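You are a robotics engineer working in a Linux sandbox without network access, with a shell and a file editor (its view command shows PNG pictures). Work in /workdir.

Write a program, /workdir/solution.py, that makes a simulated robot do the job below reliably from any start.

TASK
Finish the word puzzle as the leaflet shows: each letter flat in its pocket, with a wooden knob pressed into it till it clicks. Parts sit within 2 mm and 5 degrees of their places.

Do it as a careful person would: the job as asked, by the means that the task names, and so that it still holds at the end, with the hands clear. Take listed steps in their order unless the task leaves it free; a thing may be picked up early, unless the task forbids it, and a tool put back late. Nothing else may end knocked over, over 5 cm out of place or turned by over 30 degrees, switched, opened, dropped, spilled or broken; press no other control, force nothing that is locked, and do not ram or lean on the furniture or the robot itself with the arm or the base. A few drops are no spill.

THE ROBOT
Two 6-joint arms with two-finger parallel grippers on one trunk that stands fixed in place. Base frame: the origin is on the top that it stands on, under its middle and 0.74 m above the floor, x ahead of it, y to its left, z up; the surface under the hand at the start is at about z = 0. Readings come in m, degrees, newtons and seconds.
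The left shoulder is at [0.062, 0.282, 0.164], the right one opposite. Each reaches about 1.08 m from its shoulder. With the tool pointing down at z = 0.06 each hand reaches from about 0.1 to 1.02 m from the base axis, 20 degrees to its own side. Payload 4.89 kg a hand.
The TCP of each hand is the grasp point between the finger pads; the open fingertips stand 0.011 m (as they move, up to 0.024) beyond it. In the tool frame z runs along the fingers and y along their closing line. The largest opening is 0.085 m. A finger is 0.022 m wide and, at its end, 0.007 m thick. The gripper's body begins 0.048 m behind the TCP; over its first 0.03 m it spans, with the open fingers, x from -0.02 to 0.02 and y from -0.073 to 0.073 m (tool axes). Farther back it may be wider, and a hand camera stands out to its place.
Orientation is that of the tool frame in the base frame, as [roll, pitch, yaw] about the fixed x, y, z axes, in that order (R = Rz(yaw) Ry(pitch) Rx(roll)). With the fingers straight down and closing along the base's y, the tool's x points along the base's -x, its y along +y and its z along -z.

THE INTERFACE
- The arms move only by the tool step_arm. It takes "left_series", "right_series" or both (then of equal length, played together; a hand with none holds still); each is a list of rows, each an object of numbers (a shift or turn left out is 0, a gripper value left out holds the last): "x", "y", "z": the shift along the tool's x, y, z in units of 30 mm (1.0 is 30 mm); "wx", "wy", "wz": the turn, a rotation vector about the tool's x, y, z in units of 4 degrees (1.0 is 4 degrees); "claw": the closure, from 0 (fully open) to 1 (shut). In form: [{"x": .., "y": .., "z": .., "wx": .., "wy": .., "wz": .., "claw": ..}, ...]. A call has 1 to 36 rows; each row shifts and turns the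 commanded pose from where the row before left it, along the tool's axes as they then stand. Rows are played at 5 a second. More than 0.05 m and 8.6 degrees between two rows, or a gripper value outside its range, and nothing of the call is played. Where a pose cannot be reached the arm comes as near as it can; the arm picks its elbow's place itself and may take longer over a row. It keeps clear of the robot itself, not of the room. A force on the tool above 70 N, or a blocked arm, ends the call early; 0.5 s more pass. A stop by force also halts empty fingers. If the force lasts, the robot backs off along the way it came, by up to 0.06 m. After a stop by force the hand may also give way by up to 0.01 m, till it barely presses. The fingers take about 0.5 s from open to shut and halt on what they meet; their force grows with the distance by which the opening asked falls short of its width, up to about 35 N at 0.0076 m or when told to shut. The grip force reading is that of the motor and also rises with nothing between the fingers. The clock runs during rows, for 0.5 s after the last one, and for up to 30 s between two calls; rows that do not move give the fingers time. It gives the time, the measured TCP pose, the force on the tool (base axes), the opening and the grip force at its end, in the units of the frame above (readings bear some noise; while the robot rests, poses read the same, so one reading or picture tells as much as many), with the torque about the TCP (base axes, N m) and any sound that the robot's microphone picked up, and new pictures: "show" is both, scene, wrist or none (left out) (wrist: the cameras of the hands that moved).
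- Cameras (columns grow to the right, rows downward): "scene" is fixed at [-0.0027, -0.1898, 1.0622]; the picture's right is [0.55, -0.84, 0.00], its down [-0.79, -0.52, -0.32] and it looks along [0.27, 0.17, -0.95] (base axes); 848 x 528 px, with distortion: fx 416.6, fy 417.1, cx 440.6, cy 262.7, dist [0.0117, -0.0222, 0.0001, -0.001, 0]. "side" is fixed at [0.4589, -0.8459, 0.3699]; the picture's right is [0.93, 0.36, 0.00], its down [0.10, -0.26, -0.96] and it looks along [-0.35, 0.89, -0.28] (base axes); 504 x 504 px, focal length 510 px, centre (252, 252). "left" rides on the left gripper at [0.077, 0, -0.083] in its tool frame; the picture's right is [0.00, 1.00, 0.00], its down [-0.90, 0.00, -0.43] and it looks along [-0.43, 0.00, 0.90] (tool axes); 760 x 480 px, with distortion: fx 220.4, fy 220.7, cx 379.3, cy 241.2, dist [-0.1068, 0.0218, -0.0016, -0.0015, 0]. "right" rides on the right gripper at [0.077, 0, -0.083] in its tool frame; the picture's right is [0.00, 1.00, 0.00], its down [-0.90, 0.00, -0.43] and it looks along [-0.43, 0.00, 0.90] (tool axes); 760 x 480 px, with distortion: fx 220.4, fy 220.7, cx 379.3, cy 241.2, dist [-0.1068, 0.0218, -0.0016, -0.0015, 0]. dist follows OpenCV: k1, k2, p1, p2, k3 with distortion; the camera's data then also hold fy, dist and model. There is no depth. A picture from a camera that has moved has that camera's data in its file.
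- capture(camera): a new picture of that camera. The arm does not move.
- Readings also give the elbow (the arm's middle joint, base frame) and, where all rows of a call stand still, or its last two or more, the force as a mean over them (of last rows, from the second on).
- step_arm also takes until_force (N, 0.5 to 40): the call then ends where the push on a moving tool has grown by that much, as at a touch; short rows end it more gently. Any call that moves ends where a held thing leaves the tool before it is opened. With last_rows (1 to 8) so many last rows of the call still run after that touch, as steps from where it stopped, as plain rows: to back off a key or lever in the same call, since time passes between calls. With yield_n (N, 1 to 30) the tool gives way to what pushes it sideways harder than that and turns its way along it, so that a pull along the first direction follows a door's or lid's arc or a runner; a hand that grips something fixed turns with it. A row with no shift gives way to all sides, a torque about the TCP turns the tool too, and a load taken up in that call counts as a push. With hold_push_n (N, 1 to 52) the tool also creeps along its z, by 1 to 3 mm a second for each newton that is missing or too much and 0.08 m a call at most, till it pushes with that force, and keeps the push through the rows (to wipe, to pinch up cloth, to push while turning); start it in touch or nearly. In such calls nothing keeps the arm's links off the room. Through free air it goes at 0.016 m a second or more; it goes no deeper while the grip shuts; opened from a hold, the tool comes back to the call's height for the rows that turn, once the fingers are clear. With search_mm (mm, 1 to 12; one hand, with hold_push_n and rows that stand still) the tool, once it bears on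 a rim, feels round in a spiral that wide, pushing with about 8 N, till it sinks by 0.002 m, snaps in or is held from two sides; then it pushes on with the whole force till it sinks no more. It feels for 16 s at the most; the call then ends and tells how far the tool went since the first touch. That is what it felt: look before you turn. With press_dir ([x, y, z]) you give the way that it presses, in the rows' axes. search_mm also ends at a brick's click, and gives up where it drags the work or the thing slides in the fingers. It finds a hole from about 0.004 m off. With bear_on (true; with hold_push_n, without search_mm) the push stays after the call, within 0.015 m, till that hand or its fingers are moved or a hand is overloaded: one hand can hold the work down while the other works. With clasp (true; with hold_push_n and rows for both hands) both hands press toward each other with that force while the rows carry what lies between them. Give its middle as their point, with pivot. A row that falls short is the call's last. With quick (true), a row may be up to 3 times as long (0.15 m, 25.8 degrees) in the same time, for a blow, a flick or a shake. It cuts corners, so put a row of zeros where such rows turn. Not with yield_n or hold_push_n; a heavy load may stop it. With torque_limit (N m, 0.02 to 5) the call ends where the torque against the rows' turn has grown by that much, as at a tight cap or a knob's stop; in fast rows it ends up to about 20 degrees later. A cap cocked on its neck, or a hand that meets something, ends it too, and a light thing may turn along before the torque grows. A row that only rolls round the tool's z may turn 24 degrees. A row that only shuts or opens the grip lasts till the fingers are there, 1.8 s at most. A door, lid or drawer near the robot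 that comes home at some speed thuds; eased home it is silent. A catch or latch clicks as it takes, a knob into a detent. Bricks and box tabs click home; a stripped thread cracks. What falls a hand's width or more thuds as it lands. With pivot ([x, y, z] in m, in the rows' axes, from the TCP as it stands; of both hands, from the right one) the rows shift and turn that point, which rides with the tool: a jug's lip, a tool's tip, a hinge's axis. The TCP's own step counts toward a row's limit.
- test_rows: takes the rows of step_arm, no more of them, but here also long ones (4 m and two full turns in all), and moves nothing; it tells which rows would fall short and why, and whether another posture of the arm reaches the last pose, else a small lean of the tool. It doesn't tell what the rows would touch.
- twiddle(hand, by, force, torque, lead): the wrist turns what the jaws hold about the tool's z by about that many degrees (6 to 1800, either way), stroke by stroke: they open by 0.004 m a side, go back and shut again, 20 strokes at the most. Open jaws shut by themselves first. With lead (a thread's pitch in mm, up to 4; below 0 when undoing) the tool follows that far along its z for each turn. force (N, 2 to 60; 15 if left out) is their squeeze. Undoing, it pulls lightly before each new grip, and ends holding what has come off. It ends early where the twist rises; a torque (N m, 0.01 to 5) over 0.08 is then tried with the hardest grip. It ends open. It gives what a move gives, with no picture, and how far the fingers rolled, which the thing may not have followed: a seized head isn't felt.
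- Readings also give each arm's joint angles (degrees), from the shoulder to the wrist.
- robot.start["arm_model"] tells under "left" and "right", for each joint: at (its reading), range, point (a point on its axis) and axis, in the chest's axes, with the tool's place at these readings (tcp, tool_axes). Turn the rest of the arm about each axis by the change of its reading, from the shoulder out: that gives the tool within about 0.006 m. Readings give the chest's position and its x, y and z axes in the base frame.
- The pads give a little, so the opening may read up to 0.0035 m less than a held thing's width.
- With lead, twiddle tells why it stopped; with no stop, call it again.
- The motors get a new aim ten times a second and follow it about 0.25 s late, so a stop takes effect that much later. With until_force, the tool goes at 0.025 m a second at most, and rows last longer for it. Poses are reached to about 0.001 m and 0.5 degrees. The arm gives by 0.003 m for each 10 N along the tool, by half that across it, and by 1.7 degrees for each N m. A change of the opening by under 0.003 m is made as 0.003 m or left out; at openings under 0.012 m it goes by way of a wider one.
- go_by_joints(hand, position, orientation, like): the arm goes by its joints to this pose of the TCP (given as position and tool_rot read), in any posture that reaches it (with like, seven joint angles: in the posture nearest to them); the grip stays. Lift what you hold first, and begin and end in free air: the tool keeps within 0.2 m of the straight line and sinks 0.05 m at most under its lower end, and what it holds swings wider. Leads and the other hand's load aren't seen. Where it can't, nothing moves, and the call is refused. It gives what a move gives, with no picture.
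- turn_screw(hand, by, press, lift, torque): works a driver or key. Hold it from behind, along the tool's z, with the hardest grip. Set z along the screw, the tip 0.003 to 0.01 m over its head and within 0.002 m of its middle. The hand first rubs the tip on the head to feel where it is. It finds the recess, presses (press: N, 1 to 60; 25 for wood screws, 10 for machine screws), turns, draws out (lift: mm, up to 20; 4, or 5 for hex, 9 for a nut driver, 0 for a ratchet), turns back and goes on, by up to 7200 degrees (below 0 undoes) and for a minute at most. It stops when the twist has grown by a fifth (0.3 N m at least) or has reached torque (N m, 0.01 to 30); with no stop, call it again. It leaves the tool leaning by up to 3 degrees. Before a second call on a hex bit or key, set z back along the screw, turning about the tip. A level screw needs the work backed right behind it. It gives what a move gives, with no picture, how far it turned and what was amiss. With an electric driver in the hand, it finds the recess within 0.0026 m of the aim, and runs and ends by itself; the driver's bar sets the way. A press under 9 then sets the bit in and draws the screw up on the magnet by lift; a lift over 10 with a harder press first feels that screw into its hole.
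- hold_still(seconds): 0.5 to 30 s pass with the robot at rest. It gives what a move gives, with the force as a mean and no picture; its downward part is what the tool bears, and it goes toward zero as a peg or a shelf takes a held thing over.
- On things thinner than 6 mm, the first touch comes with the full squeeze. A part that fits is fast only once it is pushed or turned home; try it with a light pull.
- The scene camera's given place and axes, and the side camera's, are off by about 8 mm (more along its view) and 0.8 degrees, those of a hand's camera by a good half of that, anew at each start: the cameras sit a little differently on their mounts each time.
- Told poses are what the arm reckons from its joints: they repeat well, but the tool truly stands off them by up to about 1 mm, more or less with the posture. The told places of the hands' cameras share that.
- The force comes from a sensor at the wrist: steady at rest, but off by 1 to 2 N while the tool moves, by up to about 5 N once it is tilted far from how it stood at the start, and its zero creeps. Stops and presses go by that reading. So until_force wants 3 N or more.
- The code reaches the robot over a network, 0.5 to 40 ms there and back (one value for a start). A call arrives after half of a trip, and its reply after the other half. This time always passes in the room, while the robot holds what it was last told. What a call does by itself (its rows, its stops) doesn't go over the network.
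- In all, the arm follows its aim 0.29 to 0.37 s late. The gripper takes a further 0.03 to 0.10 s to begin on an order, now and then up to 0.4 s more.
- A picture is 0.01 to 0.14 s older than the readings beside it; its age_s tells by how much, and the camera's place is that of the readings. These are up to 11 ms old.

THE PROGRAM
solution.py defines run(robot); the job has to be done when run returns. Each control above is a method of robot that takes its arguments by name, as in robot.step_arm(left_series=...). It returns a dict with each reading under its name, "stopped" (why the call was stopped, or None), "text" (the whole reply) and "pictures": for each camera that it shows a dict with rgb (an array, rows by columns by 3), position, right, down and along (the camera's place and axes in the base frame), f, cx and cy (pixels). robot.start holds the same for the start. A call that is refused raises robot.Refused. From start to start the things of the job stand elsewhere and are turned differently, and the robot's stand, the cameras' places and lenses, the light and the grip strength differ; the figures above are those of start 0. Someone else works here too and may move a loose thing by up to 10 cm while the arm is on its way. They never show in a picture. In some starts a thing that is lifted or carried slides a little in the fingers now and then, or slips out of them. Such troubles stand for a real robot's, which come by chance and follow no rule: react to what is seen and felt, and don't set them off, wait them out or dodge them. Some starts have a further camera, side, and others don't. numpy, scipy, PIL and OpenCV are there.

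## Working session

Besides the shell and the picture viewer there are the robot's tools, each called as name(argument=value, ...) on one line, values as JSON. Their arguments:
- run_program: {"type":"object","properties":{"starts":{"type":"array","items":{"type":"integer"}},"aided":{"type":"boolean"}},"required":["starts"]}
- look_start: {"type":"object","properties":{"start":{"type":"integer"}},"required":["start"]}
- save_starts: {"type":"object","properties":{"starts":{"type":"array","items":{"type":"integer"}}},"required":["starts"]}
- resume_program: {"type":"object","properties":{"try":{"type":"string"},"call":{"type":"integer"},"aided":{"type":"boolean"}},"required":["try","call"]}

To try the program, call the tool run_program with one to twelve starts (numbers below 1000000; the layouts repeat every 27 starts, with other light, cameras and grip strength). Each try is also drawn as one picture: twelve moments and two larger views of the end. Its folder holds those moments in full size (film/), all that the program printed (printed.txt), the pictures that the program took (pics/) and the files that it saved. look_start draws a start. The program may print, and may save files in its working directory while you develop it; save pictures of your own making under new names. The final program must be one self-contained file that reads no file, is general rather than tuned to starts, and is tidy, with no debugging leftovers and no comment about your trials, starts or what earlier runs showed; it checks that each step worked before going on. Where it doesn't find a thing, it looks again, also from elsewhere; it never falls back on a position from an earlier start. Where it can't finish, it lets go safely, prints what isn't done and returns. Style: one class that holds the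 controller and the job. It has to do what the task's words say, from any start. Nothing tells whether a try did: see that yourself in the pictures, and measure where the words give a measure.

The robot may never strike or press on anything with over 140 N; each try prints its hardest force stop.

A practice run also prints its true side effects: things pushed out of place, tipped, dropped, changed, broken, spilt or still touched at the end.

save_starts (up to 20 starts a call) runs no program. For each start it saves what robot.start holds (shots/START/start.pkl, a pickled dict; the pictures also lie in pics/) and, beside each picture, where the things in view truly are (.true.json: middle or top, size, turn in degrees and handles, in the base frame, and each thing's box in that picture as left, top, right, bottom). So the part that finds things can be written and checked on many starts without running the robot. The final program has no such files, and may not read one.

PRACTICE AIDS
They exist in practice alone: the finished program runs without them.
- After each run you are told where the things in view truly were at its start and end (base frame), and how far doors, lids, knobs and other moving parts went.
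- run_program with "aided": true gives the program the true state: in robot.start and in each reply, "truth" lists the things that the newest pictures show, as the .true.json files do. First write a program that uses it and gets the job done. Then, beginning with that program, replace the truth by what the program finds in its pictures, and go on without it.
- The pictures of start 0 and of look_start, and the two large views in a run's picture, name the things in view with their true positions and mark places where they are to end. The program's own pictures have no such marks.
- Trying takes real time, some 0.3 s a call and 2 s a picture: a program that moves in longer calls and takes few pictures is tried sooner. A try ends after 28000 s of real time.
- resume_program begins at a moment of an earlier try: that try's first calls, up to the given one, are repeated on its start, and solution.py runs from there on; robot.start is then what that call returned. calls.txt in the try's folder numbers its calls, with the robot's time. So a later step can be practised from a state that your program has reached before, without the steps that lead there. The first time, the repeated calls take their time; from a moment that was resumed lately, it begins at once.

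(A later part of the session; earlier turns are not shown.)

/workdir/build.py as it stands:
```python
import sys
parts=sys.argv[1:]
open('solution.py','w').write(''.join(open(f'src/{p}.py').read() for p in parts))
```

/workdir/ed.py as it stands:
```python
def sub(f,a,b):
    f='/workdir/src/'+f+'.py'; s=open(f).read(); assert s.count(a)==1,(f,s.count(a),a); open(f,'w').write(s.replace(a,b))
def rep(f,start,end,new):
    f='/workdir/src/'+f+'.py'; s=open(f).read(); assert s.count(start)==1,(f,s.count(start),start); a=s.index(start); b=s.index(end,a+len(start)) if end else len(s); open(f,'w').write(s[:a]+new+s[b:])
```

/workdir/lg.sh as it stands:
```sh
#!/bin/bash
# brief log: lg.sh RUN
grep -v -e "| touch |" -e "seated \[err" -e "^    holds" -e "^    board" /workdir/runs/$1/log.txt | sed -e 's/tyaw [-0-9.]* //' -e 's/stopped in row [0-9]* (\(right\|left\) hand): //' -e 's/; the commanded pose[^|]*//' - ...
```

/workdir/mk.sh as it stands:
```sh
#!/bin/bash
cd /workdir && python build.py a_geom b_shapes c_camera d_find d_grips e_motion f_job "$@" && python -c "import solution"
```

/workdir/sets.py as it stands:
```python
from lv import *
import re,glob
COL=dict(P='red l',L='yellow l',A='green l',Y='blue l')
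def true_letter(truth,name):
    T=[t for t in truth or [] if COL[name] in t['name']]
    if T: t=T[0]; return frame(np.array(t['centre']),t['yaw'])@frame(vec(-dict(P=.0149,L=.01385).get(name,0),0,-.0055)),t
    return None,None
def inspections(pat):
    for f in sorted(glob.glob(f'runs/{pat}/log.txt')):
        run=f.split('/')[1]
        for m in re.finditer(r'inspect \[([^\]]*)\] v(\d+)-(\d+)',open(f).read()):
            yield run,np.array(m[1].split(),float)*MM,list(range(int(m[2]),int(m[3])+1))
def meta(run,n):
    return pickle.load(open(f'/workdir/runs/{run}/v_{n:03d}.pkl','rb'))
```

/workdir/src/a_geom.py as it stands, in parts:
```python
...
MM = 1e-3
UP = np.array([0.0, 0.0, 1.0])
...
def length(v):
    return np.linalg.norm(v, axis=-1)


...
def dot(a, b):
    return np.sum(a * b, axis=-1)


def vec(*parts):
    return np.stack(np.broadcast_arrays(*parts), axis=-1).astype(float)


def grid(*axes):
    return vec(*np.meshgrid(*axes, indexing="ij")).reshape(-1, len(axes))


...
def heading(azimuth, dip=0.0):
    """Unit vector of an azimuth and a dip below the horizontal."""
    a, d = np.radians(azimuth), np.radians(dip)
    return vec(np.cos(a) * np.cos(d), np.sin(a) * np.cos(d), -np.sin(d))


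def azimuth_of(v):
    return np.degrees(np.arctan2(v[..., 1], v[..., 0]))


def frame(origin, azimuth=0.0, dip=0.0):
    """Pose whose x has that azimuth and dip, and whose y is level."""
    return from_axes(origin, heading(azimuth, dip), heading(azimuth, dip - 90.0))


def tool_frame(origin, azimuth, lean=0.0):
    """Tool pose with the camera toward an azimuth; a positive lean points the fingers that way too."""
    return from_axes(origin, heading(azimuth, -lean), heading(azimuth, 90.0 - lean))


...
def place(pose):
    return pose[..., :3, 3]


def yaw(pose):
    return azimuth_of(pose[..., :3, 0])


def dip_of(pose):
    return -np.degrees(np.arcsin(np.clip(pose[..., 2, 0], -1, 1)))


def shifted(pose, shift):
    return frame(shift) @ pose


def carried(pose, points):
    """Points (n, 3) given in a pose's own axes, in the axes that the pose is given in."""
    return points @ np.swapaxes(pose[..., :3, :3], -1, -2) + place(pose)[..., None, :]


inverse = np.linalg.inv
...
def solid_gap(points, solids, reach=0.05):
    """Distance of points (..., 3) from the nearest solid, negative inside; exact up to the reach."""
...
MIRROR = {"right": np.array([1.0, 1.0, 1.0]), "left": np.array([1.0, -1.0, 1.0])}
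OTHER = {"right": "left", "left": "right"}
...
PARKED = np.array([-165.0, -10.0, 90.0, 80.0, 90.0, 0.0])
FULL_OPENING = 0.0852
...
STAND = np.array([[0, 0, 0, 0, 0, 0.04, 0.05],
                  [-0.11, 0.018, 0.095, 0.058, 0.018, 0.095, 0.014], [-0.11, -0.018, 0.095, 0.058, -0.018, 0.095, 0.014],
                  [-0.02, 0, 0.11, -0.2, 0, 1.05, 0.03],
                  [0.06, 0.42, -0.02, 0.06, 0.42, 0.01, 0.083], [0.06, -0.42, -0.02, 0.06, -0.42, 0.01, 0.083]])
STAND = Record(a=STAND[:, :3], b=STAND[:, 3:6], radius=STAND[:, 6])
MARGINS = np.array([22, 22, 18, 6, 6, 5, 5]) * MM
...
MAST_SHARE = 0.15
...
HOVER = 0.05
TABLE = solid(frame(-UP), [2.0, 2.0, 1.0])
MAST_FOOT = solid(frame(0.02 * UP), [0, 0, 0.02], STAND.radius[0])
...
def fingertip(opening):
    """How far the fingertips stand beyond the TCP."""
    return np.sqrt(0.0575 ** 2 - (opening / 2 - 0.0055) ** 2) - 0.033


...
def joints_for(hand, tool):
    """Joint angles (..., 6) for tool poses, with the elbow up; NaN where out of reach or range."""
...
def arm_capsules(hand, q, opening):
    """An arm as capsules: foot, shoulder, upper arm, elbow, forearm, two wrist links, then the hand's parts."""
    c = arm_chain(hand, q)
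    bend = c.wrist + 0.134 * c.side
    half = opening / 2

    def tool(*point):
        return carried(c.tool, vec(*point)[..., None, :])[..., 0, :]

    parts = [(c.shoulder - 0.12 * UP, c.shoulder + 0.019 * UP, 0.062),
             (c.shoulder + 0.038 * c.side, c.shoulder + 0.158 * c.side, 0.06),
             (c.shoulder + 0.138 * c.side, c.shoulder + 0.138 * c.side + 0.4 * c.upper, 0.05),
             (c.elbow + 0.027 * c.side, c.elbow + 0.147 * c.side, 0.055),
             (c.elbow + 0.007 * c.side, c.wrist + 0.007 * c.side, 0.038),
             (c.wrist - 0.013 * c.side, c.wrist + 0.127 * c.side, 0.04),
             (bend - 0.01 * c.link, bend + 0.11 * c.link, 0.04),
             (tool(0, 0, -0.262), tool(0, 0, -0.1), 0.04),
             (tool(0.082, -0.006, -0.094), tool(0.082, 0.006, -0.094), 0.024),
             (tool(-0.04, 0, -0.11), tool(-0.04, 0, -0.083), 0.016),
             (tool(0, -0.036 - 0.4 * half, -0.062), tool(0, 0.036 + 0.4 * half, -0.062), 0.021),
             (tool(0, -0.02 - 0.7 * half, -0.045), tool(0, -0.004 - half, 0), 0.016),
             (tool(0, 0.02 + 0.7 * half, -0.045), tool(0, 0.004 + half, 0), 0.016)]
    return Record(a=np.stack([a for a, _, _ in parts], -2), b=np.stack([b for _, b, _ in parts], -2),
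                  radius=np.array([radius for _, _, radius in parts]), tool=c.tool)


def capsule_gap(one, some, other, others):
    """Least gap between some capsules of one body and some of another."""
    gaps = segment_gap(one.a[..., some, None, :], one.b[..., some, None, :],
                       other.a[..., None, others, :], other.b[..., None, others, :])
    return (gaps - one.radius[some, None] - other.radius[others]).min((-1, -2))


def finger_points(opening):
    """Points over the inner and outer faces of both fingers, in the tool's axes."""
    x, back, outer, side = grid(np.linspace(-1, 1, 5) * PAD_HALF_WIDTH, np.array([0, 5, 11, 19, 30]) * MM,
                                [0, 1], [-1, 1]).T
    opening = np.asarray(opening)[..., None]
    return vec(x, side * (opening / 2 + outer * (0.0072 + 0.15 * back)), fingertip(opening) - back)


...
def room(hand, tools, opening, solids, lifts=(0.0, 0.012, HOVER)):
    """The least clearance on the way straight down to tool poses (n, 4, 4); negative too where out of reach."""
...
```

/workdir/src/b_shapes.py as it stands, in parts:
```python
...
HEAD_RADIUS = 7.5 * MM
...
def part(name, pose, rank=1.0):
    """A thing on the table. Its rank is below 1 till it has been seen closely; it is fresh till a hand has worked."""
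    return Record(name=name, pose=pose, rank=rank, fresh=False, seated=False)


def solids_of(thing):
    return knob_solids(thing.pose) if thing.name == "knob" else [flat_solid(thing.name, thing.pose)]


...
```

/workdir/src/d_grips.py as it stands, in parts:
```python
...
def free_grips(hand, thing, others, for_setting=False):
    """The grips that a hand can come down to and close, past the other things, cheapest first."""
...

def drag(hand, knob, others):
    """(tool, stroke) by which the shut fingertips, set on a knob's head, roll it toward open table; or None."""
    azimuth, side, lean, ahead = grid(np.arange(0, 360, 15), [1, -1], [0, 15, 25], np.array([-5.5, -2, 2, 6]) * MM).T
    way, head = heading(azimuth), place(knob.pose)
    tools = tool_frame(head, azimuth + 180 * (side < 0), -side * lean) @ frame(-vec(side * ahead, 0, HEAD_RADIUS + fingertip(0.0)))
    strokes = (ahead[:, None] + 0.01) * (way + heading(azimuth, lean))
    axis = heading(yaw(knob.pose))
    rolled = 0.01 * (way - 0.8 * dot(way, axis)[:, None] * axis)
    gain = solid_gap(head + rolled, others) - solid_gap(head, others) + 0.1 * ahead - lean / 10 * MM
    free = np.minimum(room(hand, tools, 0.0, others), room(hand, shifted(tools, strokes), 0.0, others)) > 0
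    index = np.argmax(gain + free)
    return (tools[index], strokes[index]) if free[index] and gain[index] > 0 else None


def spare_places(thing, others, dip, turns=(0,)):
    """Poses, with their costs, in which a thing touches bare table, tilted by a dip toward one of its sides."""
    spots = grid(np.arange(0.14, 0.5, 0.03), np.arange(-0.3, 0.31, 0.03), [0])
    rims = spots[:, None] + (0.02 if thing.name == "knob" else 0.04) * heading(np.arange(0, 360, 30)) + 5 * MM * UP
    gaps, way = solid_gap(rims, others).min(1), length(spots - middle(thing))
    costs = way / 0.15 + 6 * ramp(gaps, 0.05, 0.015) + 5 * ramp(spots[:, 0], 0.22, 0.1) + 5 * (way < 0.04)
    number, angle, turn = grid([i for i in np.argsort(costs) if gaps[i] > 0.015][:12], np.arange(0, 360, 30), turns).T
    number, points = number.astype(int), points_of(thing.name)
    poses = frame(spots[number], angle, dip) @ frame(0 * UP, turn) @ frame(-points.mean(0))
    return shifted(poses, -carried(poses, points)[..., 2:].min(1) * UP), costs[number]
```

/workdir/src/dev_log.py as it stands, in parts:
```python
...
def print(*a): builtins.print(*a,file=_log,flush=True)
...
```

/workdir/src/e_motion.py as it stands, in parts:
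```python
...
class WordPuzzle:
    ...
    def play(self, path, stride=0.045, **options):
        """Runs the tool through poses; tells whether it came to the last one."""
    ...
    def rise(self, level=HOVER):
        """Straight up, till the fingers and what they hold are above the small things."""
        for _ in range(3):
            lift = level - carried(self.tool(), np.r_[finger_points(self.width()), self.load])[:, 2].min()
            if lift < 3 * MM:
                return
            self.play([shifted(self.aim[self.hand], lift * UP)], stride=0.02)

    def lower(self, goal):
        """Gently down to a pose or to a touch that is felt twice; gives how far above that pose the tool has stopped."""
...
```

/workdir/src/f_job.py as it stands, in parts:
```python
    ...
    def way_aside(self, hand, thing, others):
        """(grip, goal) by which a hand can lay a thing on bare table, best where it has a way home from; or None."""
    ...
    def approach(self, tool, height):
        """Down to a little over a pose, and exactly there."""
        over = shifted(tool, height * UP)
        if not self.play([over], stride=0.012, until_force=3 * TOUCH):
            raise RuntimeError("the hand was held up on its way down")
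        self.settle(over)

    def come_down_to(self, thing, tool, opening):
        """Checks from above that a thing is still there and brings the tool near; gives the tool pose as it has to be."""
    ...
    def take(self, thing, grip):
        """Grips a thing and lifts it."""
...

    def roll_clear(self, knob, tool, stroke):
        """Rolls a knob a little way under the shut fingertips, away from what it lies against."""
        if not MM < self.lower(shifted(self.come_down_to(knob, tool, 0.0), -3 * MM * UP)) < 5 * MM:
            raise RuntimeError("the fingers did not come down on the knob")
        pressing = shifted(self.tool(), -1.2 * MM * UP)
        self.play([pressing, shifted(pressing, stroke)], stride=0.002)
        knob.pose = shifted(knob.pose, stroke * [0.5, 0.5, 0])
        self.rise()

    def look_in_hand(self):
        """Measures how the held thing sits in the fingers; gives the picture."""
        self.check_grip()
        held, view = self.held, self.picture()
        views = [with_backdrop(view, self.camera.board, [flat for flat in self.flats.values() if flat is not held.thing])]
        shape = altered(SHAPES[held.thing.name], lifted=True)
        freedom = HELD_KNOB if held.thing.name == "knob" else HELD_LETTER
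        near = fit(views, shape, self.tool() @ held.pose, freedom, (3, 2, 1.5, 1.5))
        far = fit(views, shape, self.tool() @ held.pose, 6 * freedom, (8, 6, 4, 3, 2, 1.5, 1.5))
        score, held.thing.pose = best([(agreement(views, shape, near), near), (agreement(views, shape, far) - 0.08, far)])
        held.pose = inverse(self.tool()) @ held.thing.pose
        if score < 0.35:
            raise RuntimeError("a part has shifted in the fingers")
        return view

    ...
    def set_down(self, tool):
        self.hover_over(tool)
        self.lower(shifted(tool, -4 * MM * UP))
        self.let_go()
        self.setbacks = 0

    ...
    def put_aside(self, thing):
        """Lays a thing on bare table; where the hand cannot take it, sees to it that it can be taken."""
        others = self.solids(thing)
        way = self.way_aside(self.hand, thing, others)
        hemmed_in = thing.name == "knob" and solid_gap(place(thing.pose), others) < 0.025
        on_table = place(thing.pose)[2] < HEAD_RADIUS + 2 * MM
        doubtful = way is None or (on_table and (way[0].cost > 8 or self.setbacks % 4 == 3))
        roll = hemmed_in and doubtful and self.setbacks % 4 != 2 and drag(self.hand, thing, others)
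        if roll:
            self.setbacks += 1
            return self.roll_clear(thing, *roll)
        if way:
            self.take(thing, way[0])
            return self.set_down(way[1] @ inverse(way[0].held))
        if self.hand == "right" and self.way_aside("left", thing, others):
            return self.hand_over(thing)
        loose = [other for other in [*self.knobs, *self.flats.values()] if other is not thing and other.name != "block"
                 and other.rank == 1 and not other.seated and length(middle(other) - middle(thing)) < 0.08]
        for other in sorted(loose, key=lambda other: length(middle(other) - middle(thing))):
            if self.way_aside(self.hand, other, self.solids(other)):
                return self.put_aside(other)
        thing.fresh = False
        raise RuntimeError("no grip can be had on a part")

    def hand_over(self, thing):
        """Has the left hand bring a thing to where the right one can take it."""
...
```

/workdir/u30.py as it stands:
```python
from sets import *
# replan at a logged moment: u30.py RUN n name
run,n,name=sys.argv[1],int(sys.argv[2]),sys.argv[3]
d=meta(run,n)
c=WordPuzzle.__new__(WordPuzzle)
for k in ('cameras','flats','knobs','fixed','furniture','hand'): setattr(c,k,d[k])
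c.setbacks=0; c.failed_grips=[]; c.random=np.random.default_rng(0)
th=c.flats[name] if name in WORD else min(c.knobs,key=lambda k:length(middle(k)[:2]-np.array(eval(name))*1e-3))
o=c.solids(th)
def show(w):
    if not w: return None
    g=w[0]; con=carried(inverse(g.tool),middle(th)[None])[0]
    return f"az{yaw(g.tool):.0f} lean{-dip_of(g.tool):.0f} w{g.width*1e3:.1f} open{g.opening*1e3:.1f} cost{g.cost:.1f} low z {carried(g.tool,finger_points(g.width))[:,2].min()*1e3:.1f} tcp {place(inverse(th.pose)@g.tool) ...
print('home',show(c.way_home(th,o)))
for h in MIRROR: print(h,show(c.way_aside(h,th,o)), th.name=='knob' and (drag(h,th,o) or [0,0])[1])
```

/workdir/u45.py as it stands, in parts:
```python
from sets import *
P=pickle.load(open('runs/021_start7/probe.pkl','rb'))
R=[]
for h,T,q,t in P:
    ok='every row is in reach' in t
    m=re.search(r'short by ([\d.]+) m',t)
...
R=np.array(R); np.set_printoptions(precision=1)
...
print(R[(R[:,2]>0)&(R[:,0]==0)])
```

```bash
cd /workdir && python - <<'E'
from ed import *
sub('a_geom','tool(0, -0.02 - 0.7 * half, -0.045)','tool(0, -0.032 - 0.5 * half, -0.032)')
sub('a_geom','tool(0, 0.02 + 0.7 * half, -0.045)','tool(0, 0.032 + 0.5 * half, -0.032)')
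E
./mk.sh dev_log; python u45.py; cat > u46.py <<'E'
from sets import *
np.set_printoptions(precision=1)
def parts(hand,q,opening,solids):
    arm, other = arm_capsules(hand, q, opening), arm_capsules(OTHER[hand], PARKED, FULL_OPENING)
    balls = np.linspace(arm.a[:, 4:11], arm.b[:, 4:11], 5, axis=2)
    return np.array([capsule_gap(arm, np.s_[5:], arm, np.s_[:3]) - 0.036,
                   capsule_gap(arm, np.s_[8:], arm, np.s_[3:5]) - 0.02,
                   capsule_gap(arm, np.s_[2:], other, np.s_[:]) - 0.036,
                   (capsule_gap(arm, np.s_[2:4], STAND, np.s_[3:4]) - 0.028) * MAST_SHARE,
                   capsule_gap(arm, np.s_[4:], STAND, np.s_[:1]) - 0.007,capsule_gap(arm, np.s_[4:], STAND, np.s_[1:3]) - 0.007,capsule_gap(arm, np.s_[4:], STAND, np.s_[3:]) - 0.007,
                   (solid_gap(balls, solids + [TABLE], 0.07) - (arm.radius[4:11] + MARGINS)[:, None]).min((1, 2)),
                   solid_gap(carried(arm.tool, finger_points(opening)) + MM * UP, solids).min(1) - 1.2 * MM]).T*1e3
head=vec(.045,-.034,.0075); az0=azimuth_of(head)
print('self selfh other elbow foot plate pole balls fingers')
for hand in MIRROR:
  for side in (1,-1):
    for lean in (15,25,35,45):
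      for ahead in (-5.5e-3,):
        t=tool_frame(head, az0 + 180 * (side < 0), -side * lean) @ frame(-vec(side * ahead, 0, HEAD_RADIUS + fingertip(0.0)))
        for lift in (0,.05):
            q=joints_for(hand,shifted(t,lift*UP)[None])
            print(hand,side,lean,lift,parts(hand,q,0.,[MAST_FOOT])[0] if np.isfinite(q).all() else None,q[0].round())
E
python u46.py
```

```text
260 96.0 pred ok 51 false ok 3 8
[[   0.     2.     3.6  105.  -107.5   97.4   49.7  110.3    0.   157. ]
 [   0.    -0.2    6.3  102.3  -80.9   96.8   54.   108.8    0.   150. ]
 [   0.    -6.2    1.1  104.6  -89.9   86.6   40.   103.4    0.   119. ]
 [   0.    -2.1    3.3  100.7 -112.6  117.1   28.3  103.3    0.   129. ]
 [   0.    -0.2    4.7   90.1  112.6   52.8  -38.   108.1    1.   110. ]
 [   0.     3.5    3.5  105.   107.5 -117.6   49.7  113.8    1.   177. ]
 [   0.     7.2    8.    99.5  106.9 -120.9   32.7  104.7    1.   137. ]
 [   0.    -2.6    4.4  104.6   89.9  -93.2   40.   104.1    1.   140. ]]
self selfh other elbow foot plate pole balls fingers
right 1 15 0 [ 82.  121.8 325.1  36.2  -3.  -13.1  18.7   8.    1.8] [ 59.  -1. 146. 147.  75. -83.]
right 1 15 0.05 [103.2 121.8 325.1  36.4  11.2 -19.7  27.2   8.    8.4] [ 59. -10. 142. 134.  75. -83.]
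right 1 25 0 [ 60.8 144.2 334.7  33.8   1.9   2.1  38.8   8.    3.4] [ 51.  -1. 150. 148.  65. -92.]
right 1 25 0.05 [ 82.9 144.2 334.7  33.8  13.8 -13.7  41.8   8.   10. ] [ 51. -11. 146. 134.  65. -92.]
right 1 35 0 [ 44.6 165.5 340.7  31.    6.2  12.7  58.1   8.    5. ] [  43.    0.  153.  146.   56. -102.]
right 1 35 0.05 [ 66.4 165.5 340.7  31.6  15.9  -7.6  46.9   8.   11.5] [  43.  -11.  149.  131.   56. -102.]
right 1 45 0 [ 35.7 184.8 346.   28.7   9.8  25.3  76.7   4.5   6.6] [  36.    4.  154.  141.   48. -114.]
right 1 45 0.05 [ 55.9 184.8 346.   30.   17.3  -1.8  51.7   8.   12.9] [  36.   -9.  151.  125.   48. -114.]
right -1 15 0 [ 82.  133.6 304.6  36.2  -3.  -13.1 -23.2   8.    1.8] [ 59.  -1. 146. 147.  75.  97.]
right -1 15 0.05 [103.2 133.6 304.9  36.4  11.2 -19.7 -14.3   8.    8.4] [ 59. -10. 142. 134.  75.  97.]
right -1 25 0 [ 60.8 150.5 318.1  33.8   1.9   2.1   1.9   8.    3.4] [ 51.  -1. 150. 148.  65.  88.]
right -1 25 0.05 [ 82.9 150.5 318.6  33.8  13.8 -13.7  10.4   8.   10. ] [ 51. -11. 146. 134.  65.  88.]
right -1 35 0 [ 44.6 166.  332.9  31.    6.2  16.7  27.1   8.    5. ] [ 43.   0. 153. 146.  56.  78.]
right -1 35 0.05 [ 66.4 166.  333.4  31.6  15.9  -7.6  35.3   8.   11.5] [ 43. -11. 149. 131.  56.  78.]
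right -1 45 0 [ 35.7 179.3 346.   28.7   9.8  21.8  51.4   8.    6.6] [ 36.   4. 154. 141.  48.  66.]
right -1 45 0.05 [ 55.9 179.3 346.   30.   17.3  -1.8  51.7   8.   12.9] [ 36.  -9. 151. 125.  48.  66.]
left 1 15 0 [202.2 145.5 197.5  23.8  -3.  -13.1  18.7   8.    1.8] [  69.   15.  120.  123.   82. -149.]
left 1 15 0.05 [212.1 145.5 197.5  28.5  11.2 -19.7  27.2   8.    8.4] [  69.   10.  117.  115.   82. -149.]
left 1 25 0 [220.2 148.7 185.3  20.1   1.9   2.1  38.8   8.    3.4] [  67.   20.  115.  112.   78. -153.]
left 1 25 0.05 [228.  148.7 191.7  24.   13.8 -13.7  41.8   8.   10. ] [  67.   15.  112.  105.   78. -153.]
left 1 35 0 [235.3 150.7 169.2  16.6   6.2  12.7  58.1   8.    5. ] [  65.   25.  109.  102.   75. -157.]
left 1 35 0.05 [240.7 150.7 179.7  19.7  15.9  -7.6  46.9   8.   11.5] [  65.   20.  106.   94.   75. -157.]
left 1 45 0 [246.6 151.9 160.6  13.8   9.8  25.3  76.7   4.5   6.6] [  63.   30.  103.   91.   72. -161.]
left 1 45 0.05 [249.8 151.9 165.9  16.1  17.3  -1.8  51.7   8.   12.9] [  63.   26.  101.   84.   72. -161.]
left -1 15 0 [202.2 152.1 207.3  23.8  -3.  -13.1 -23.2   8.    1.8] [ 69.  15. 120. 123.  82.  31.]
left -1 15 0.05 [212.1 152.1 220.7  28.5  11.2 -19.7 -14.3   8.    8.4] [ 69.  10. 117. 115.  82.  31.]
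left -1 25 0 [220.2 153.6 185.3  20.1   1.9   2.1   1.9   8.    3.4] [ 67.  20. 115. 112.  78.  27.]
left -1 25 0.05 [228.  153.6 199.1  24.   13.8 -13.7  10.4   8.   10. ] [ 67.  15. 112. 105.  78.  27.]
left -1 35 0 [235.3 154.  169.2  16.6   6.2  16.7  27.1   8.    5. ] [ 65.  25. 109. 102.  75.  23.]
left -1 35 0.05 [240.7 154.  179.7  19.7  15.9  -7.6  35.3   8.   11.5] [ 65.  20. 106.  94.  75.  23.]
left -1 45 0 [246.6 153.6 160.6  13.8   9.8  21.8  51.4   8.    6.6] [ 63.  30. 103.  91.  72.  19.]
left -1 45 0.05 [249.8 153.6 165.9  16.1  17.3  -1.8  51.7   8.   12.9] [ 63.  26. 101.  84.  72.  19.]
```

```bash
cd /workdir && cat > u47.py <<'E'
from sets import *
np.set_printoptions(precision=1)
others=[MAST_FOOT]
def cands(hand,head,kyaw):
    azimuth, side, lean, ahead = grid(np.arange(0, 360, 15), [1, -1], [0, 15, 25,35,45], np.array([-5.5, -2, 2, 6]) * MM).T
    way = heading(azimuth)
    tools = tool_frame(head, azimuth + 180 * (side < 0), -side * lean) @ frame(-vec(side * ahead, 0, HEAD_RADIUS + fingertip(0.0)))
    strokes = (ahead[:, None] + 0.01) * (way + heading(azimuth, lean))
    axis = heading(kyaw)
    rolled = 0.01 * (way - 0.8 * dot(way, axis)[:, None] * axis)
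    gain = solid_gap(head + rolled, others) - solid_gap(head, others)
    r0=room(hand, tools, 0.0, others); r1=room(hand, shifted(tools, strokes), 0.0, others)
    low=carried(shifted(tools,strokes),finger_points(0.))[...,2].min(1)
    ok=np.flatnonzero((np.minimum(r0,r1)>0)&(gain>0))
    for i in ok[np.argsort(-gain[ok])][:6]: print('   ',hand,azimuth[i],side[i],lean[i],ahead[i]*1e3,'gain %.1f r0 %.1f r1 %.1f low %.1f'%(gain[i]*1e3,r0[i]*1e3,r1[i]*1e3,low[i]*1e3))
for b in (-90,-60,-37,-15,0,37,70):
    head=.057*heading(b)+.0075*UP; print(b)
    for h in MIRROR: cands(h,head,b+70)
E
python u47.py
```

```text
-90
    right 225.0 1.0 45.0 -5.5 gain 8.3 r0 2.1 r1 1.4 low -2.0
    right 225.0 1.0 45.0 -2.0 gain 8.3 r0 0.1 r1 1.4 low -2.0
    right 225.0 -1.0 45.0 -5.5 gain 8.3 r0 2.1 r1 8.0 low -2.0
    right 225.0 -1.0 45.0 -2.0 gain 8.3 r0 0.1 r1 8.0 low -2.0
    left 255.0 1.0 35.0 -5.5 gain 9.5 r0 4.2 r1 8.0 low 1.6
    left 255.0 1.0 35.0 -2.0 gain 9.5 r0 1.3 r1 8.0 low 1.6
    left 255.0 -1.0 45.0 -5.5 gain 9.5 r0 4.9 r1 4.0 low -2.0
    left 255.0 -1.0 35.0 -2.0 gain 9.5 r0 1.3 r1 8.0 low 1.6
    left 255.0 -1.0 35.0 -5.5 gain 9.5 r0 4.2 r1 8.0 low 1.6
    left 255.0 1.0 45.0 2.0 gain 9.5 r0 0.5 r1 1.4 low -2.0
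-60
    right 330.0 1.0 45.0 -5.5 gain 6.6 r0 0.1 r1 1.4 low -2.0
    right 330.0 -1.0 45.0 -5.5 gain 6.6 r0 0.1 r1 7.0 low -2.0
    left 285.0 -1.0 35.0 -5.5 gain 9.5 r0 4.2 r1 8.0 low 1.6
    left 285.0 -1.0 45.0 -2.0 gain 9.5 r0 3.3 r1 4.6 low -2.0
    left 285.0 -1.0 45.0 -5.5 gain 9.5 r0 5.6 r1 4.9 low -2.0
    left 285.0 -1.0 35.0 -2.0 gain 9.5 r0 1.3 r1 8.0 low 1.6
    left 285.0 -1.0 45.0 2.0 gain 9.5 r0 0.5 r1 4.3 low -2.0
    left 270.0 -1.0 45.0 -2.0 gain 9.2 r0 1.6 r1 3.5 low -2.0
-37
    left 300.0 -1.0 45.0 -2.0 gain 9.4 r0 1.7 r1 8.0 low -2.0
    left 300.0 -1.0 45.0 -5.5 gain 9.4 r0 4.8 r1 8.0 low -2.0
    left 315.0 -1.0 45.0 -5.5 gain 9.4 r0 1.0 r1 8.0 low -2.0
    left 315.0 1.0 45.0 -5.5 gain 9.4 r0 1.0 r1 1.4 low -2.0
    left 285.0 -1.0 45.0 -5.5 gain 8.8 r0 2.9 r1 6.3 low -2.0
    left 285.0 -1.0 45.0 -2.0 gain 8.8 r0 0.8 r1 6.1 low -2.0
-15
0
37
    right 45.0 1.0 45.0 -5.5 gain 8.7 r0 1.0 r1 1.4 low -2.0
    right 45.0 -1.0 45.0 -5.5 gain 8.7 r0 1.0 r1 8.0 low -2.0
    right 60.0 -1.0 45.0 -5.5 gain 7.4 r0 4.8 r1 8.0 low -2.0
    right 60.0 -1.0 45.0 -2.0 gain 7.4 r0 1.7 r1 8.0 low -2.0
    right 75.0 -1.0 35.0 -5.5 gain 5.6 r0 1.4 r1 8.0 low 1.6
    right 75.0 -1.0 45.0 -5.5 gain 5.6 r0 2.9 r1 6.3 low -2.0
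70
    right 60.0 1.0 35.0 -2.0 gain 9.4 r0 1.9 r1 8.0 low 1.6
    right 60.0 1.0 45.0 -5.5 gain 9.4 r0 4.5 r1 1.4 low -2.0
    right 60.0 -1.0 35.0 -5.5 gain 9.4 r0 4.8 r1 8.0 low 1.6
    right 60.0 1.0 45.0 -2.0 gain 9.4 r0 3.9 r1 1.4 low -2.0
    right 60.0 1.0 25.0 -5.5 gain 9.4 r0 1.8 r1 8.0 low 5.4
    right 60.0 1.0 35.0 -5.5 gain 9.4 r0 4.8 r1 8.0 low 1.6
    left 30.0 1.0 45.0 -5.5 gain 8.7 r0 0.3 r1 1.4 low -2.0
    left 30.0 -1.0 45.0 -5.5 gain 8.7 r0 0.3 r1 6.7 low -2.0
```

```bash
cd /workdir && python - <<'E'
from ed import *
rep('d_grips','def drag(hand, knob, others):','def spare_places','''def backed_off(tools):
    """Level shifts that take leaning tools out from under what they reach beneath."""
    return tools[..., :3, 2] * [-0.07, -0.07, 0]


def drag(hand, knob, others):
    """(tool, stroke) by which the shut fingertips, set on a knob's head, roll it toward open table; or None."""
    azimuth, side, lean, ahead = grid(np.arange(0, 360, 15), [1, -1], [0, 20, 33], np.array([-5.5, -2, 2, 6]) * MM).T
    way, axis, head = heading(azimuth), heading(yaw(knob.pose)), place(knob.pose)
    tools = tool_frame(head, azimuth + 180 * (side < 0), -side * lean)
    tools = tools @ frame(-vec(side * ahead, 0, HEAD_RADIUS + fingertip(0.0)))
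    strokes = (ahead[:, None] + 0.01) * (way + heading(azimuth, lean))
    rolled = 0.01 * (way - 0.8 * dot(way, axis)[:, None] * axis)
    gain = solid_gap(head + rolled, others) - solid_gap(head, others) + 0.1 * ahead - 0.1 * MM * lean
    free = np.min([room(hand, shifted(tools, backed_off(tools)), 0.0, others, [0.02, HOVER]),
                   room(hand, tools, 0.0, others + solids_of(knob)[1:], [0.0, 6 * MM]),
                   room(hand, shifted(tools, strokes), 0.0, others, [0.0, 6 * MM])], 0) > 0
    index = np.argmax(gain + free)
    return (tools[index], strokes[index]) if free[index] and gain[index] > 0 else None


''')
rep('f_job','    def roll_clear(self, knob, tool, stroke):','    def look_in_hand','''    def roll_clear(self, knob, tool, stroke):
        """Rolls a knob a little way under the shut fingertips, away from what it lies against."""
        outside = self.come_down_to(knob, shifted(tool, backed_off(tool)), 0.0)
        tool = shifted(outside, -backed_off(tool))
        self.approach(tool, 6 * MM)
        touched = MM < self.lower(shifted(tool, -3 * MM * UP)) < 5 * MM
        if touched:
            pressing = shifted(self.tool(), -1.2 * MM * UP)
            self.play([pressing, shifted(pressing, stroke)], stride=0.002)
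            knob.pose = shifted(knob.pose, stroke * [0.5, 0.5, 0])
        self.play([shifted(self.tool(), 6 * MM * UP), shifted(outside, 0.02 * UP)], stride=0.012)
        self.rise()
        if not touched:
            raise RuntimeError("the fingers did not come down on the knob")

''')
E
./mk.sh dev_log; cat > u47.py <<'E'
from sets import *
np.set_printoptions(precision=1)
others=[MAST_FOOT]
for b in (-90,-60,-37,-15,0,20,37,70):
  for r in (.057,.063,.07,.078):
    s=f'{b} {r}: '
    for rel in (90,60,-75,30):
      k=part('knob',frame(r*heading(b)+.0075*UP,b+rel,7)); s+=' | '
      for h in MIRROR:
        d=drag(h,k,others); g=free_grips(h,k,others)
        s+=f"{h[0]}:{'-' if d is None else 'l%.0f s%.0f'%(abs(dip_of(d[0])),length(d[1])*1e3)} g{len(g.cost)} "
    print(s)
E
python u47.py
```

```text
-90 0.057:  | r:- g0 l:l33 s15 g0  | r:- g0 l:l33 s15 g0  | r:- g0 l:l33 s15 g0  | r:- g0 l:- g0 
-90 0.063:  | r:l33 s15 g0 l:l33 s31 g4  | r:l33 s15 g0 l:l33 s31 g0  | r:- g0 l:l33 s31 g4  | r:l33 s15 g0 l:l33 s15 g11 
-90 0.07:  | r:l20 s16 g0 l:l33 s31 g24  | r:l20 s16 g0 l:l33 s31 g33  | r:- g0 l:l20 s24 g16  | r:l20 s16 g12 l:l33 s31 g32 
-90 0.078:  | r:l0 s9 g8 l:l33 s31 g31  | r:l0 s16 g24 l:l33 s31 g94  | r:l0 s9 g13 l:l20 s32 g40  | r:l0 s16 g24 l:l33 s31 g92 
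-60 0.057:  | r:- g0 l:l20 s9 g0  | r:- g0 l:l20 s9 g0  | r:l33 s9 g0 l:l20 s9 g0  | r:- g0 l:- g0 
-60 0.063:  | r:l20 s9 g0 l:l20 s16 g0  | r:- g0 l:l20 s9 g0  | r:l20 s9 g0 l:l20 s16 g6  | r:- g3 l:l20 s9 g5 
-60 0.07:  | r:l20 s24 g0 l:l20 s32 g26  | r:- g0 l:l20 s24 g17  | r:l20 s24 g0 l:l20 s32 g34  | r:- g14 l:l20 s24 g40 
-60 0.078:  | r:l20 s16 g2 l:l20 s32 g58  | r:- g4 l:l20 s32 g69  | r:l20 s16 g8 l:l20 s32 g90  | r:- g40 l:l20 s32 g93 
-37 0.057:  | r:l33 s15 g0 l:l33 s15 g0  | r:- g0 l:l33 s15 g0  | r:l33 s15 g0 l:l33 s15 g0  | r:- g0 l:l33 s9 g0 
-37 0.063:  | r:l20 s16 g0 l:l20 s16 g0  | r:l20 s16 g0 l:l20 s16 g0  | r:l33 s31 g0 l:l33 s31 g0  | r:l20 s16 g0 l:l20 s9 g0 
-37 0.07:  | r:l20 s32 g0 l:l20 s32 g1  | r:l20 s32 g1 l:l20 s32 g17  | r:l20 s32 g0 l:l20 s32 g0  | r:l20 s32 g0 l:l20 s32 g0 
-37 0.078:  | r:l20 s32 g11 l:l20 s32 g34  | r:l20 s32 g17 l:l20 s32 g54  | r:l20 s32 g8 l:l20 s32 g28  | r:l20 s32 g11 l:l20 s32 g31 
-15 0.057:  | r:l33 s15 g0 l:l33 s15 g0  | r:l33 s15 g0 l:l33 s15 g0  | r:l33 s15 g0 l:l33 s15 g0  | r:- g0 l:- g0 
-15 0.063:  | r:l33 s31 g0 l:l33 s31 g0  | r:l33 s31 g0 l:l33 s31 g0  | r:l33 s31 g0 l:l33 s31 g0  | r:- g0 l:l33 s15 g0 
-15 0.07:  | r:l20 s16 g0 l:l20 s16 g0  | r:l20 s16 g0 l:l20 s16 g0  | r:l20 s16 g0 l:l20 s16 g0  | r:l20 s9 g3 l:l20 s9 g3 
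-15 0.078:  | r:l20 s32 g11 l:l20 s32 g11  | r:l20 s32 g1 l:l20 s32 g1  | r:l20 s32 g11 l:l20 s32 g11  | r:l20 s24 g22 l:l20 s24 g22 
0 0.057:  | r:l33 s15 g0 l:l33 s15 g0  | r:l33 s15 g0 l:l33 s15 g0  | r:l33 s15 g0 l:l33 s15 g0  | r:- g0 l:- g0 
0 0.063:  | r:l20 s9 g0 l:l20 s9 g0  | r:l33 s31 g0 l:l33 s31 g0  | r:l33 s31 g0 l:l33 s31 g0  | r:l33 s15 g0 l:l33 s15 g0 
0 0.07:  | r:l20 s24 g0 l:l20 s24 g0  | r:l20 s24 g0 l:l20 s24 g0  | r:l20 s24 g0 l:l20 s24 g0  | r:l33 s23 g0 l:l33 s23 g0 
0 0.078:  | r:l20 s32 g5 l:l20 s32 g5  | r:l20 s24 g0 l:l20 s24 g0  | r:l20 s32 g8 l:l20 s32 g8  | r:l20 s16 g11 l:l20 s16 g11 
20 0.057:  | r:l33 s15 g0 l:l33 s15 g0  | r:l33 s15 g0 l:l33 s15 g0  | r:l33 s15 g0 l:l33 s15 g0  | r:- g0 l:- g0 
20 0.063:  | r:l33 s31 g0 l:l33 s31 g0  | r:l33 s23 g0 l:l33 s23 g0  | r:l33 s31 g0 l:l33 s31 g0  | r:l33 s15 g1 l:l33 s15 g0 
20 0.07:  | r:l20 s16 g0 l:l20 s16 g0  | r:l20 s9 g4 l:l20 s9 g0  | r:l20 s16 g0 l:l20 s16 g0  | r:l20 s9 g9 l:l20 s9 g0 
20 0.078:  | r:l20 s32 g9 l:l20 s32 g9  | r:l20 s24 g9 l:l20 s24 g1  | r:l20 s32 g13 l:l20 s32 g13  | r:l20 s24 g24 l:l20 s24 g12 
37 0.057:  | r:l33 s15 g0 l:l33 s15 g0  | r:l33 s15 g0 l:l33 s15 g0  | r:l33 s15 g0 l:l33 s15 g0  | r:l33 s9 g0 l:l33 s9 g0 
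37 0.063:  | r:l20 s16 g0 l:l20 s16 g0  | r:l33 s31 g0 l:l33 s31 g0  | r:l20 s16 g0 l:l20 s16 g0  | r:l33 s15 g6 l:l33 s15 g0 
37 0.07:  | r:l20 s32 g0 l:l20 s32 g0  | r:l20 s16 g10 l:l20 s16 g0  | r:l20 s32 g8 l:l20 s32 g0  | r:l33 s31 g15 l:l33 s31 g3 
37 0.078:  | r:l20 s32 g29 l:l20 s32 g12  | r:l20 s32 g40 l:l20 s32 g0  | r:l20 s32 g57 l:l20 s32 g30  | r:l20 s32 g62 l:l20 s32 g17 
70 0.057:  | r:l33 s15 g0 l:l33 s9 g0  | r:l33 s15 g0 l:l33 s9 g0  | r:l33 s15 g0 l:- g0  | r:l33 s9 g0 l:l33 s9 g0 
70 0.063:  | r:l20 s16 g4 l:l20 s9 g0  | r:l20 s16 g0 l:l20 s9 g0  | r:l33 s31 g4 l:l20 s9 g0  | r:l20 s9 g11 l:l20 s9 g0 
70 0.07:  | r:l20 s32 g26 l:l20 s9 g0  | r:l20 s32 g35 l:l20 s9 g0  | r:l20 s32 g16 l:l20 s9 g0  | r:l20 s32 g32 l:l33 s31 g0 
70 0.078:  | r:l20 s32 g47 l:l0 s9 g2  | r:l20 s32 g110 l:l0 s9 g19  | r:l20 s24 g52 l:l0 s9 g0  | r:l20 s32 g92 l:l0 s9 g29 
```

```bash
cd /workdir && python - <<'E'
from ed import *
rep('f_job','        hemmed_in = thing.name == "knob" and solid_gap','        loose = [other for other in','''        hemmed_in = thing.name == "knob" and solid_gap(place(thing.pose), others) < (0.025 if way else 0.04)
        on_table = place(thing.pose)[2] < HEAD_RADIUS + 2 * MM
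        doubtful = way is None or (on_table and (way[0].cost > 8 or self.setbacks % 4 == 3))
        to_roll = hemmed_in and doubtful and self.setbacks % 4 != 2
        roll = to_roll and drag(self.hand, thing, others)
        if roll:
            self.setbacks += 1
            return self.roll_clear(thing, *roll)
        if way:
            self.take(thing, way[0])
            return self.set_down(way[1] @ inverse(way[0].held))
        if self.hand == "right" and (self.way_aside("left", thing, others) or (to_roll and drag("left", thing, others))):
            return self.hand_over(thing)
''')
E
./mk.sh dev_log; python u30.py 030_start137 103 45,-34; ./lg.sh 030_start137 200 | sed -n '/v10[0-9]/,$p' | head -20; python xp.py 030_start137 103
```

```text
home None
right None 0
left None 0
inspect [ 43.5 -28. 7. ] v101-103 t689.6
 Y(213.4,-34.3,5.0 y-90.6 d-0.0 r0.0) seated 
 block(334.7,61.4,-0.0 y-90.1 d0.0 r-0.0) 
 knob(44.9,-33.5,8.0 y24.6 d6.2) 
calibrate left 5 B(214.9,60.8,-0.0 y-90.1 d-0.0 r0.0) [ 0.8 2.5 -3.5 -0.2 0.3 0.2]
inspect [ 52.2 -30.2 7.1] v109-111 t737.8
 Y(213.4,-34.3,5.0 y-90.6 d-0.0 r0.0) seated 
 block(334.7,61.4,-0.0 y-90.1 d0.0 r-0.0) 
 knob(45.4,-34.0,8.5 y24.0 d6.5) 
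take left knob(45.4,-34.0,8.5 y24.0 d6.5) az114 lean52 w28.3 open40.3 cost7.5 v112
 <come 0.98> ASTRAY [ 21.6 0.4 -17.8 -0.1 -0.2 -0.3] [71.1 33.7 89.9 71.9 86.1 3.4]
Setback at the Y: the hand was held up on its way down.
inspect [ 52.6 -30.8 7.6] v113-115 t767.8
 knob(44.3,-33.1,8.0 y24.4 d6.0) 
inspect [ 51.6 -29.9 7.2] v116-118 t796.0
 knob(45.3,-34.2,8.5 y24.3 d6.1) 
take left knob(45.3,-34.2,8.5 y24.3 d6.1) az-54 lean-40 w28.3 open40.3 cost9.5 v119
 <come 1.00> ASTRAY [-12.8 -0.2 -14.3 -0.1 -0. -0.2] [ 67.9 25.5 100.9 87.3 80.8 -168.8]
Setback at the Y: the hand was held up on its way down.
inspect [ 52.6 -31.1 7.7] v120-122 t837.3
resume at call 436
```

```bash
cd /workdir && ./mk.sh dev_log; cat > u48.py <<'E'
from sets import *
np.set_printoptions(precision=1)
d=meta('030_start137',103); knob=d['knobs'][0]; others=[MAST_FOOT]; print(place(knob.pose)*1e3,len(d['knobs']))
for hand in MIRROR:
    azimuth, side, lean, ahead = grid(np.arange(0, 360, 15), [1, -1], [0, 20,27, 33,38], np.array([-7,-5.5, -2, 2, 6]) * MM).T
    way, axis, head = heading(azimuth), heading(yaw(knob.pose)), place(knob.pose)
    tools = tool_frame(head, azimuth + 180 * (side < 0), -side * lean)
    tools = tools @ frame(-vec(side * ahead, 0, HEAD_RADIUS + fingertip(0.0)))
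    strokes = (ahead[:, None] + 0.01) * (way + heading(azimuth, lean))
    rolled = 0.01 * (way - 0.8 * dot(way, axis)[:, None] * axis)
    gain = solid_gap(head + rolled, others) - solid_gap(head, others) 
    f = np.array([room(hand, shifted(tools, backed_off(tools)), 0.0, others, [0.02, HOVER]),room(hand, tools, 0.0, others, [0.0, 6 * MM]),
                   solid_gap(carried(tools,finger_points(0.)),solids_of(knob)[1:]).min(1),
                   room(hand, shifted(tools, strokes), 0.0, others, [0.0, 6 * MM])]).T
    m=f[:,[0,1,3]].min(1)
    for i in np.argsort(-m)[:14]: print(hand,azimuth[i],side[i],lean[i],ahead[i]*1e3,'gain %.1f'%(gain[i]*1e3),f[i]*1e3)
E
python u48.py
```

```text
[ 35.5 -28.    7. ] 1
right 330.0 1.0 38.0 -7.0 gain 4.5 [ 8.  -5.  -4.2  0.4]
right 330.0 -1.0 38.0 -7.0 gain 4.5 [ 8.  -5.  -4.2  0.4]
right 315.0 1.0 33.0 -7.0 gain 5.7 [ 8.  -5.5 -3.  -0. ]
right 315.0 -1.0 33.0 -7.0 gain 5.7 [ 8.  -5.5 -3.  -0. ]
right 330.0 1.0 33.0 -7.0 gain 4.5 [ 8.  -5.7 -3.4 -0.2]
right 330.0 -1.0 33.0 -7.0 gain 4.5 [ 8.  -5.7 -3.4 -0.2]
right 330.0 -1.0 38.0 -5.5 gain 4.5 [ 8.  -6.2 -3.9  1.9]
right 330.0 1.0 38.0 -5.5 gain 4.5 [ 8.  -6.2 -3.9  1.9]
right 345.0 1.0 38.0 -7.0 gain 3.1 [ 8.  -6.9 -3.1 -1.7]
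right 345.0 -1.0 38.0 -7.0 gain 3.1 [ 8.  -6.9 -3.1 -1.7]
right 330.0 1.0 33.0 -5.5 gain 4.5 [ 8.  -7.  -4.   1.3]
right 330.0 -1.0 33.0 -5.5 gain 4.5 [ 8.  -7.  -4.   1.3]
right 315.0 -1.0 27.0 -7.0 gain 5.7 [ 8.  -7.4 -2.3 -1.8]
right 315.0 1.0 27.0 -7.0 gain 5.7 [ 8.  -7.4 -2.3 -1.8]
left 315.0 -1.0 38.0 -7.0 gain 5.7 [ 8.  -4.8 -3.6  0.6]
left 315.0 1.0 38.0 -7.0 gain 5.7 [ 8.  -4.8 -3.6  0.6]
left 330.0 1.0 38.0 -7.0 gain 4.5 [ 8.  -5.  -4.2  0.4]
left 330.0 -1.0 38.0 -7.0 gain 4.5 [ 8.  -5.  -4.2  0.4]
left 315.0 -1.0 33.0 -7.0 gain 5.7 [ 8.  -5.5 -3.  -0. ]
left 315.0 1.0 33.0 -7.0 gain 5.7 [ 8.  -5.5 -3.  -0. ]
left 330.0 1.0 33.0 -7.0 gain 4.5 [ 8.  -5.7 -3.4 -0.2]
left 330.0 -1.0 33.0 -7.0 gain 4.5 [ 8.  -5.7 -3.4 -0.2]
left 315.0 -1.0 38.0 -5.5 gain 5.7 [ 8.  -6.  -3.4  2.1]
left 315.0 1.0 38.0 -5.5 gain 5.7 [ 8.  -6.  -3.4  2.1]
left 330.0 -1.0 38.0 -5.5 gain 4.5 [ 8.  -6.2 -3.9  1.9]
left 330.0 1.0 38.0 -5.5 gain 4.5 [ 8.  -6.2 -3.9  1.9]
left 300.0 -1.0 38.0 -7.0 gain 6.5 [ 8.  -6.7 -1.  -1.4]
left 315.0 -1.0 33.0 -5.5 gain 5.7 [ 8.  -6.8 -2.7  1.5]
```

```bash
cd /workdir && sed -i "s/,103)/,112)/" u48.py && python u48.py; python u30.py 030_start137 112 45,-34
```

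```text
[ 45.4 -34.    8.5] 1
right 330.0 -1.0 38.0 -7.0 gain 7.7 [ 8.   6.6 -1.3  8. ]
right 330.0 1.0 38.0 -7.0 gain 7.7 [ 8.   6.6 -1.3  8. ]
right 330.0 -1.0 33.0 -7.0 gain 7.7 [ 8.   5.8 -0.8  8. ]
right 330.0 1.0 33.0 -7.0 gain 7.7 [ 8.   5.8 -0.8  8. ]
right 330.0 1.0 38.0 -5.5 gain 7.7 [ 8.   5.4 -1.4  8. ]
right 330.0 -1.0 38.0 -5.5 gain 7.7 [ 8.   5.4 -1.4  8. ]
right 345.0 -1.0 38.0 -7.0 gain 6.3 [ 8.   4.7 -3.1  8. ]
right 345.0 1.0 38.0 -7.0 gain 6.3 [ 8.   4.7 -3.1  8. ]
right 330.0 -1.0 33.0 -5.5 gain 7.7 [ 8.   4.6 -0.9  8. ]
right 330.0 1.0 33.0 -5.5 gain 7.7 [ 8.   4.6 -0.9  8. ]
right 345.0 1.0 33.0 -7.0 gain 6.3 [ 8.   3.9 -2.3  8. ]
right 345.0 -1.0 33.0 -7.0 gain 6.3 [ 8.   3.9 -2.3  8. ]
right 315.0 1.0 27.0 -7.0 gain 8.6 [8.  3.9 1.  8. ]
right 315.0 -1.0 27.0 -7.0 gain 8.6 [8.  3.9 1.  8. ]
left 330.0 1.0 38.0 -7.0 gain 7.7 [ 8.   6.6 -1.3  8. ]
left 330.0 -1.0 38.0 -7.0 gain 7.7 [ 8.   6.6 -1.3  8. ]
left 315.0 1.0 38.0 -7.0 gain 8.6 [8.  6.4 0.4 8. ]
left 315.0 -1.0 38.0 -7.0 gain 8.6 [8.  6.4 0.4 8. ]
left 330.0 -1.0 33.0 -7.0 gain 7.7 [ 8.   5.8 -0.8  8. ]
left 330.0 1.0 33.0 -7.0 gain 7.7 [ 8.   5.8 -0.8  8. ]
left 315.0 -1.0 33.0 -7.0 gain 8.6 [8.  5.7 0.7 8. ]
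left 315.0 1.0 33.0 -7.0 gain 8.6 [8.  5.7 0.7 8. ]
left 330.0 -1.0 38.0 -5.5 gain 7.7 [ 8.   5.4 -1.4  8. ]
left 330.0 1.0 38.0 -5.5 gain 7.7 [ 8.   5.4 -1.4  8. ]
left 315.0 -1.0 38.0 -5.5 gain 8.6 [8.  5.2 0.6 8. ]
left 315.0 1.0 38.0 -5.5 gain 8.6 [8.  5.2 0.6 8. ]
left 345.0 -1.0 38.0 -7.0 gain 6.3 [ 8.   4.7 -3.1  8. ]
left 345.0 1.0 38.0 -7.0 gain 6.3 [ 8.   4.7 -3.1  8. ]
home None
right None 0
left None [ 0.01 -0.01 -0.  ]
```

```bash
cd /workdir && python - <<'E'
from ed import *
sub('d_grips','room(hand, tools, 0.0, others + solids_of(knob)[1:], [0.0, 6 * MM])','room(hand, tools, 0.0, others, [0.0, 6 * MM])')
sub('f_job','touched = MM < self.lower(shifted(tool, -3 * MM * UP)) < 5 * MM','touched = MM < self.lower(shifted(tool, -3 * MM * UP)) < 6 * MM')
E
./mk.sh dev_log; python u30.py 030_start137 112 45,-34; python xp.py 030_start137 103
```

```text
home None
right None [ 0.01 -0.01 -0.  ]
left None [ 0.01 -0.01 -0.  ]
resume at call 436
```

resume_program(try="030_start137", call=436)

```text
start 137: the program ran to its end; ended at 1133 s after 272 calls; force stops 0; side effects: none; picture: runs/031_start137/film.png
truly, at the start (base frame, m): red letter middle [0.046, -0.095, 0.006], turned -77.0 degrees; yellow letter middle [0.083, 0.203, 0.006], turned 25.0 degrees; green letter middle [0.287, 0.325, 0.006], turned 72.0 degrees; blue letter middle [0.378, -0.126, 0.006], turned -7.0 degrees; wooden knob middle [0.103, -0.118, 0.006], turned -122.0 degrees; wooden knob middle [0.365, 0.214, 0.006], turned -136.0 degrees; wooden knob middle [0.399, 0.043, 0.006], turned -82.0 degrees; wooden knob middle [0.399, 0.141, 0.006], turned -26.0 degrees; leaflet middle [0.572, 0.09, 0.133], turned -83.0 degrees; brown supply box middle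 [0.57, 0.58, 0.05], turned -85.0 degrees; knob block middle [0.335, 0.06, 0.009], turned -90.0 degrees; white supply box middle [0.56, -0.47, 0.05], turned -92.0 degrees
truly, at the end (base frame, m): red letter middle [0.215, 0.159, 0.011], turned -91.0 degrees; yellow letter middle [0.215, 0.096, 0.011], turned -90.0 degrees; green letter middle [0.214, 0.029, 0.011], turned -90.0 degrees; blue letter middle [0.214, -0.035, 0.011], turned -91.0 degrees; wooden knob middle [0.21, 0.174, 0.024], turned -106.0 degrees; wooden knob middle [0.207, 0.11, 0.024], turned 30.0 degrees; wooden knob middle [0.053, -0.028, 0.007], turned 106.0 degrees; wooden knob middle [0.228, 0.029, 0.024], turned 105.0 degrees; puzzle board middle [0.215, 0.061, 0.006], turned -90.0 degrees; knob block middle [0.335, 0.06, 0.009], turned -90.0 degrees; brown supply box middle [0.31, -0.44, 0.028], turned -94.0 degrees
CRASH                        ~~~~~~~~^^
  File "solution.py", line 1790, in resume
    self.take_turn=take_turn; self.work()
                              ~~~~~~~~~^^
  File "solution.py", line 1706, in work
    raise RuntimeError("there were too many setbacks")
RuntimeError: there were too many setbacks

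done PLA t 1133.4 pics 164
```

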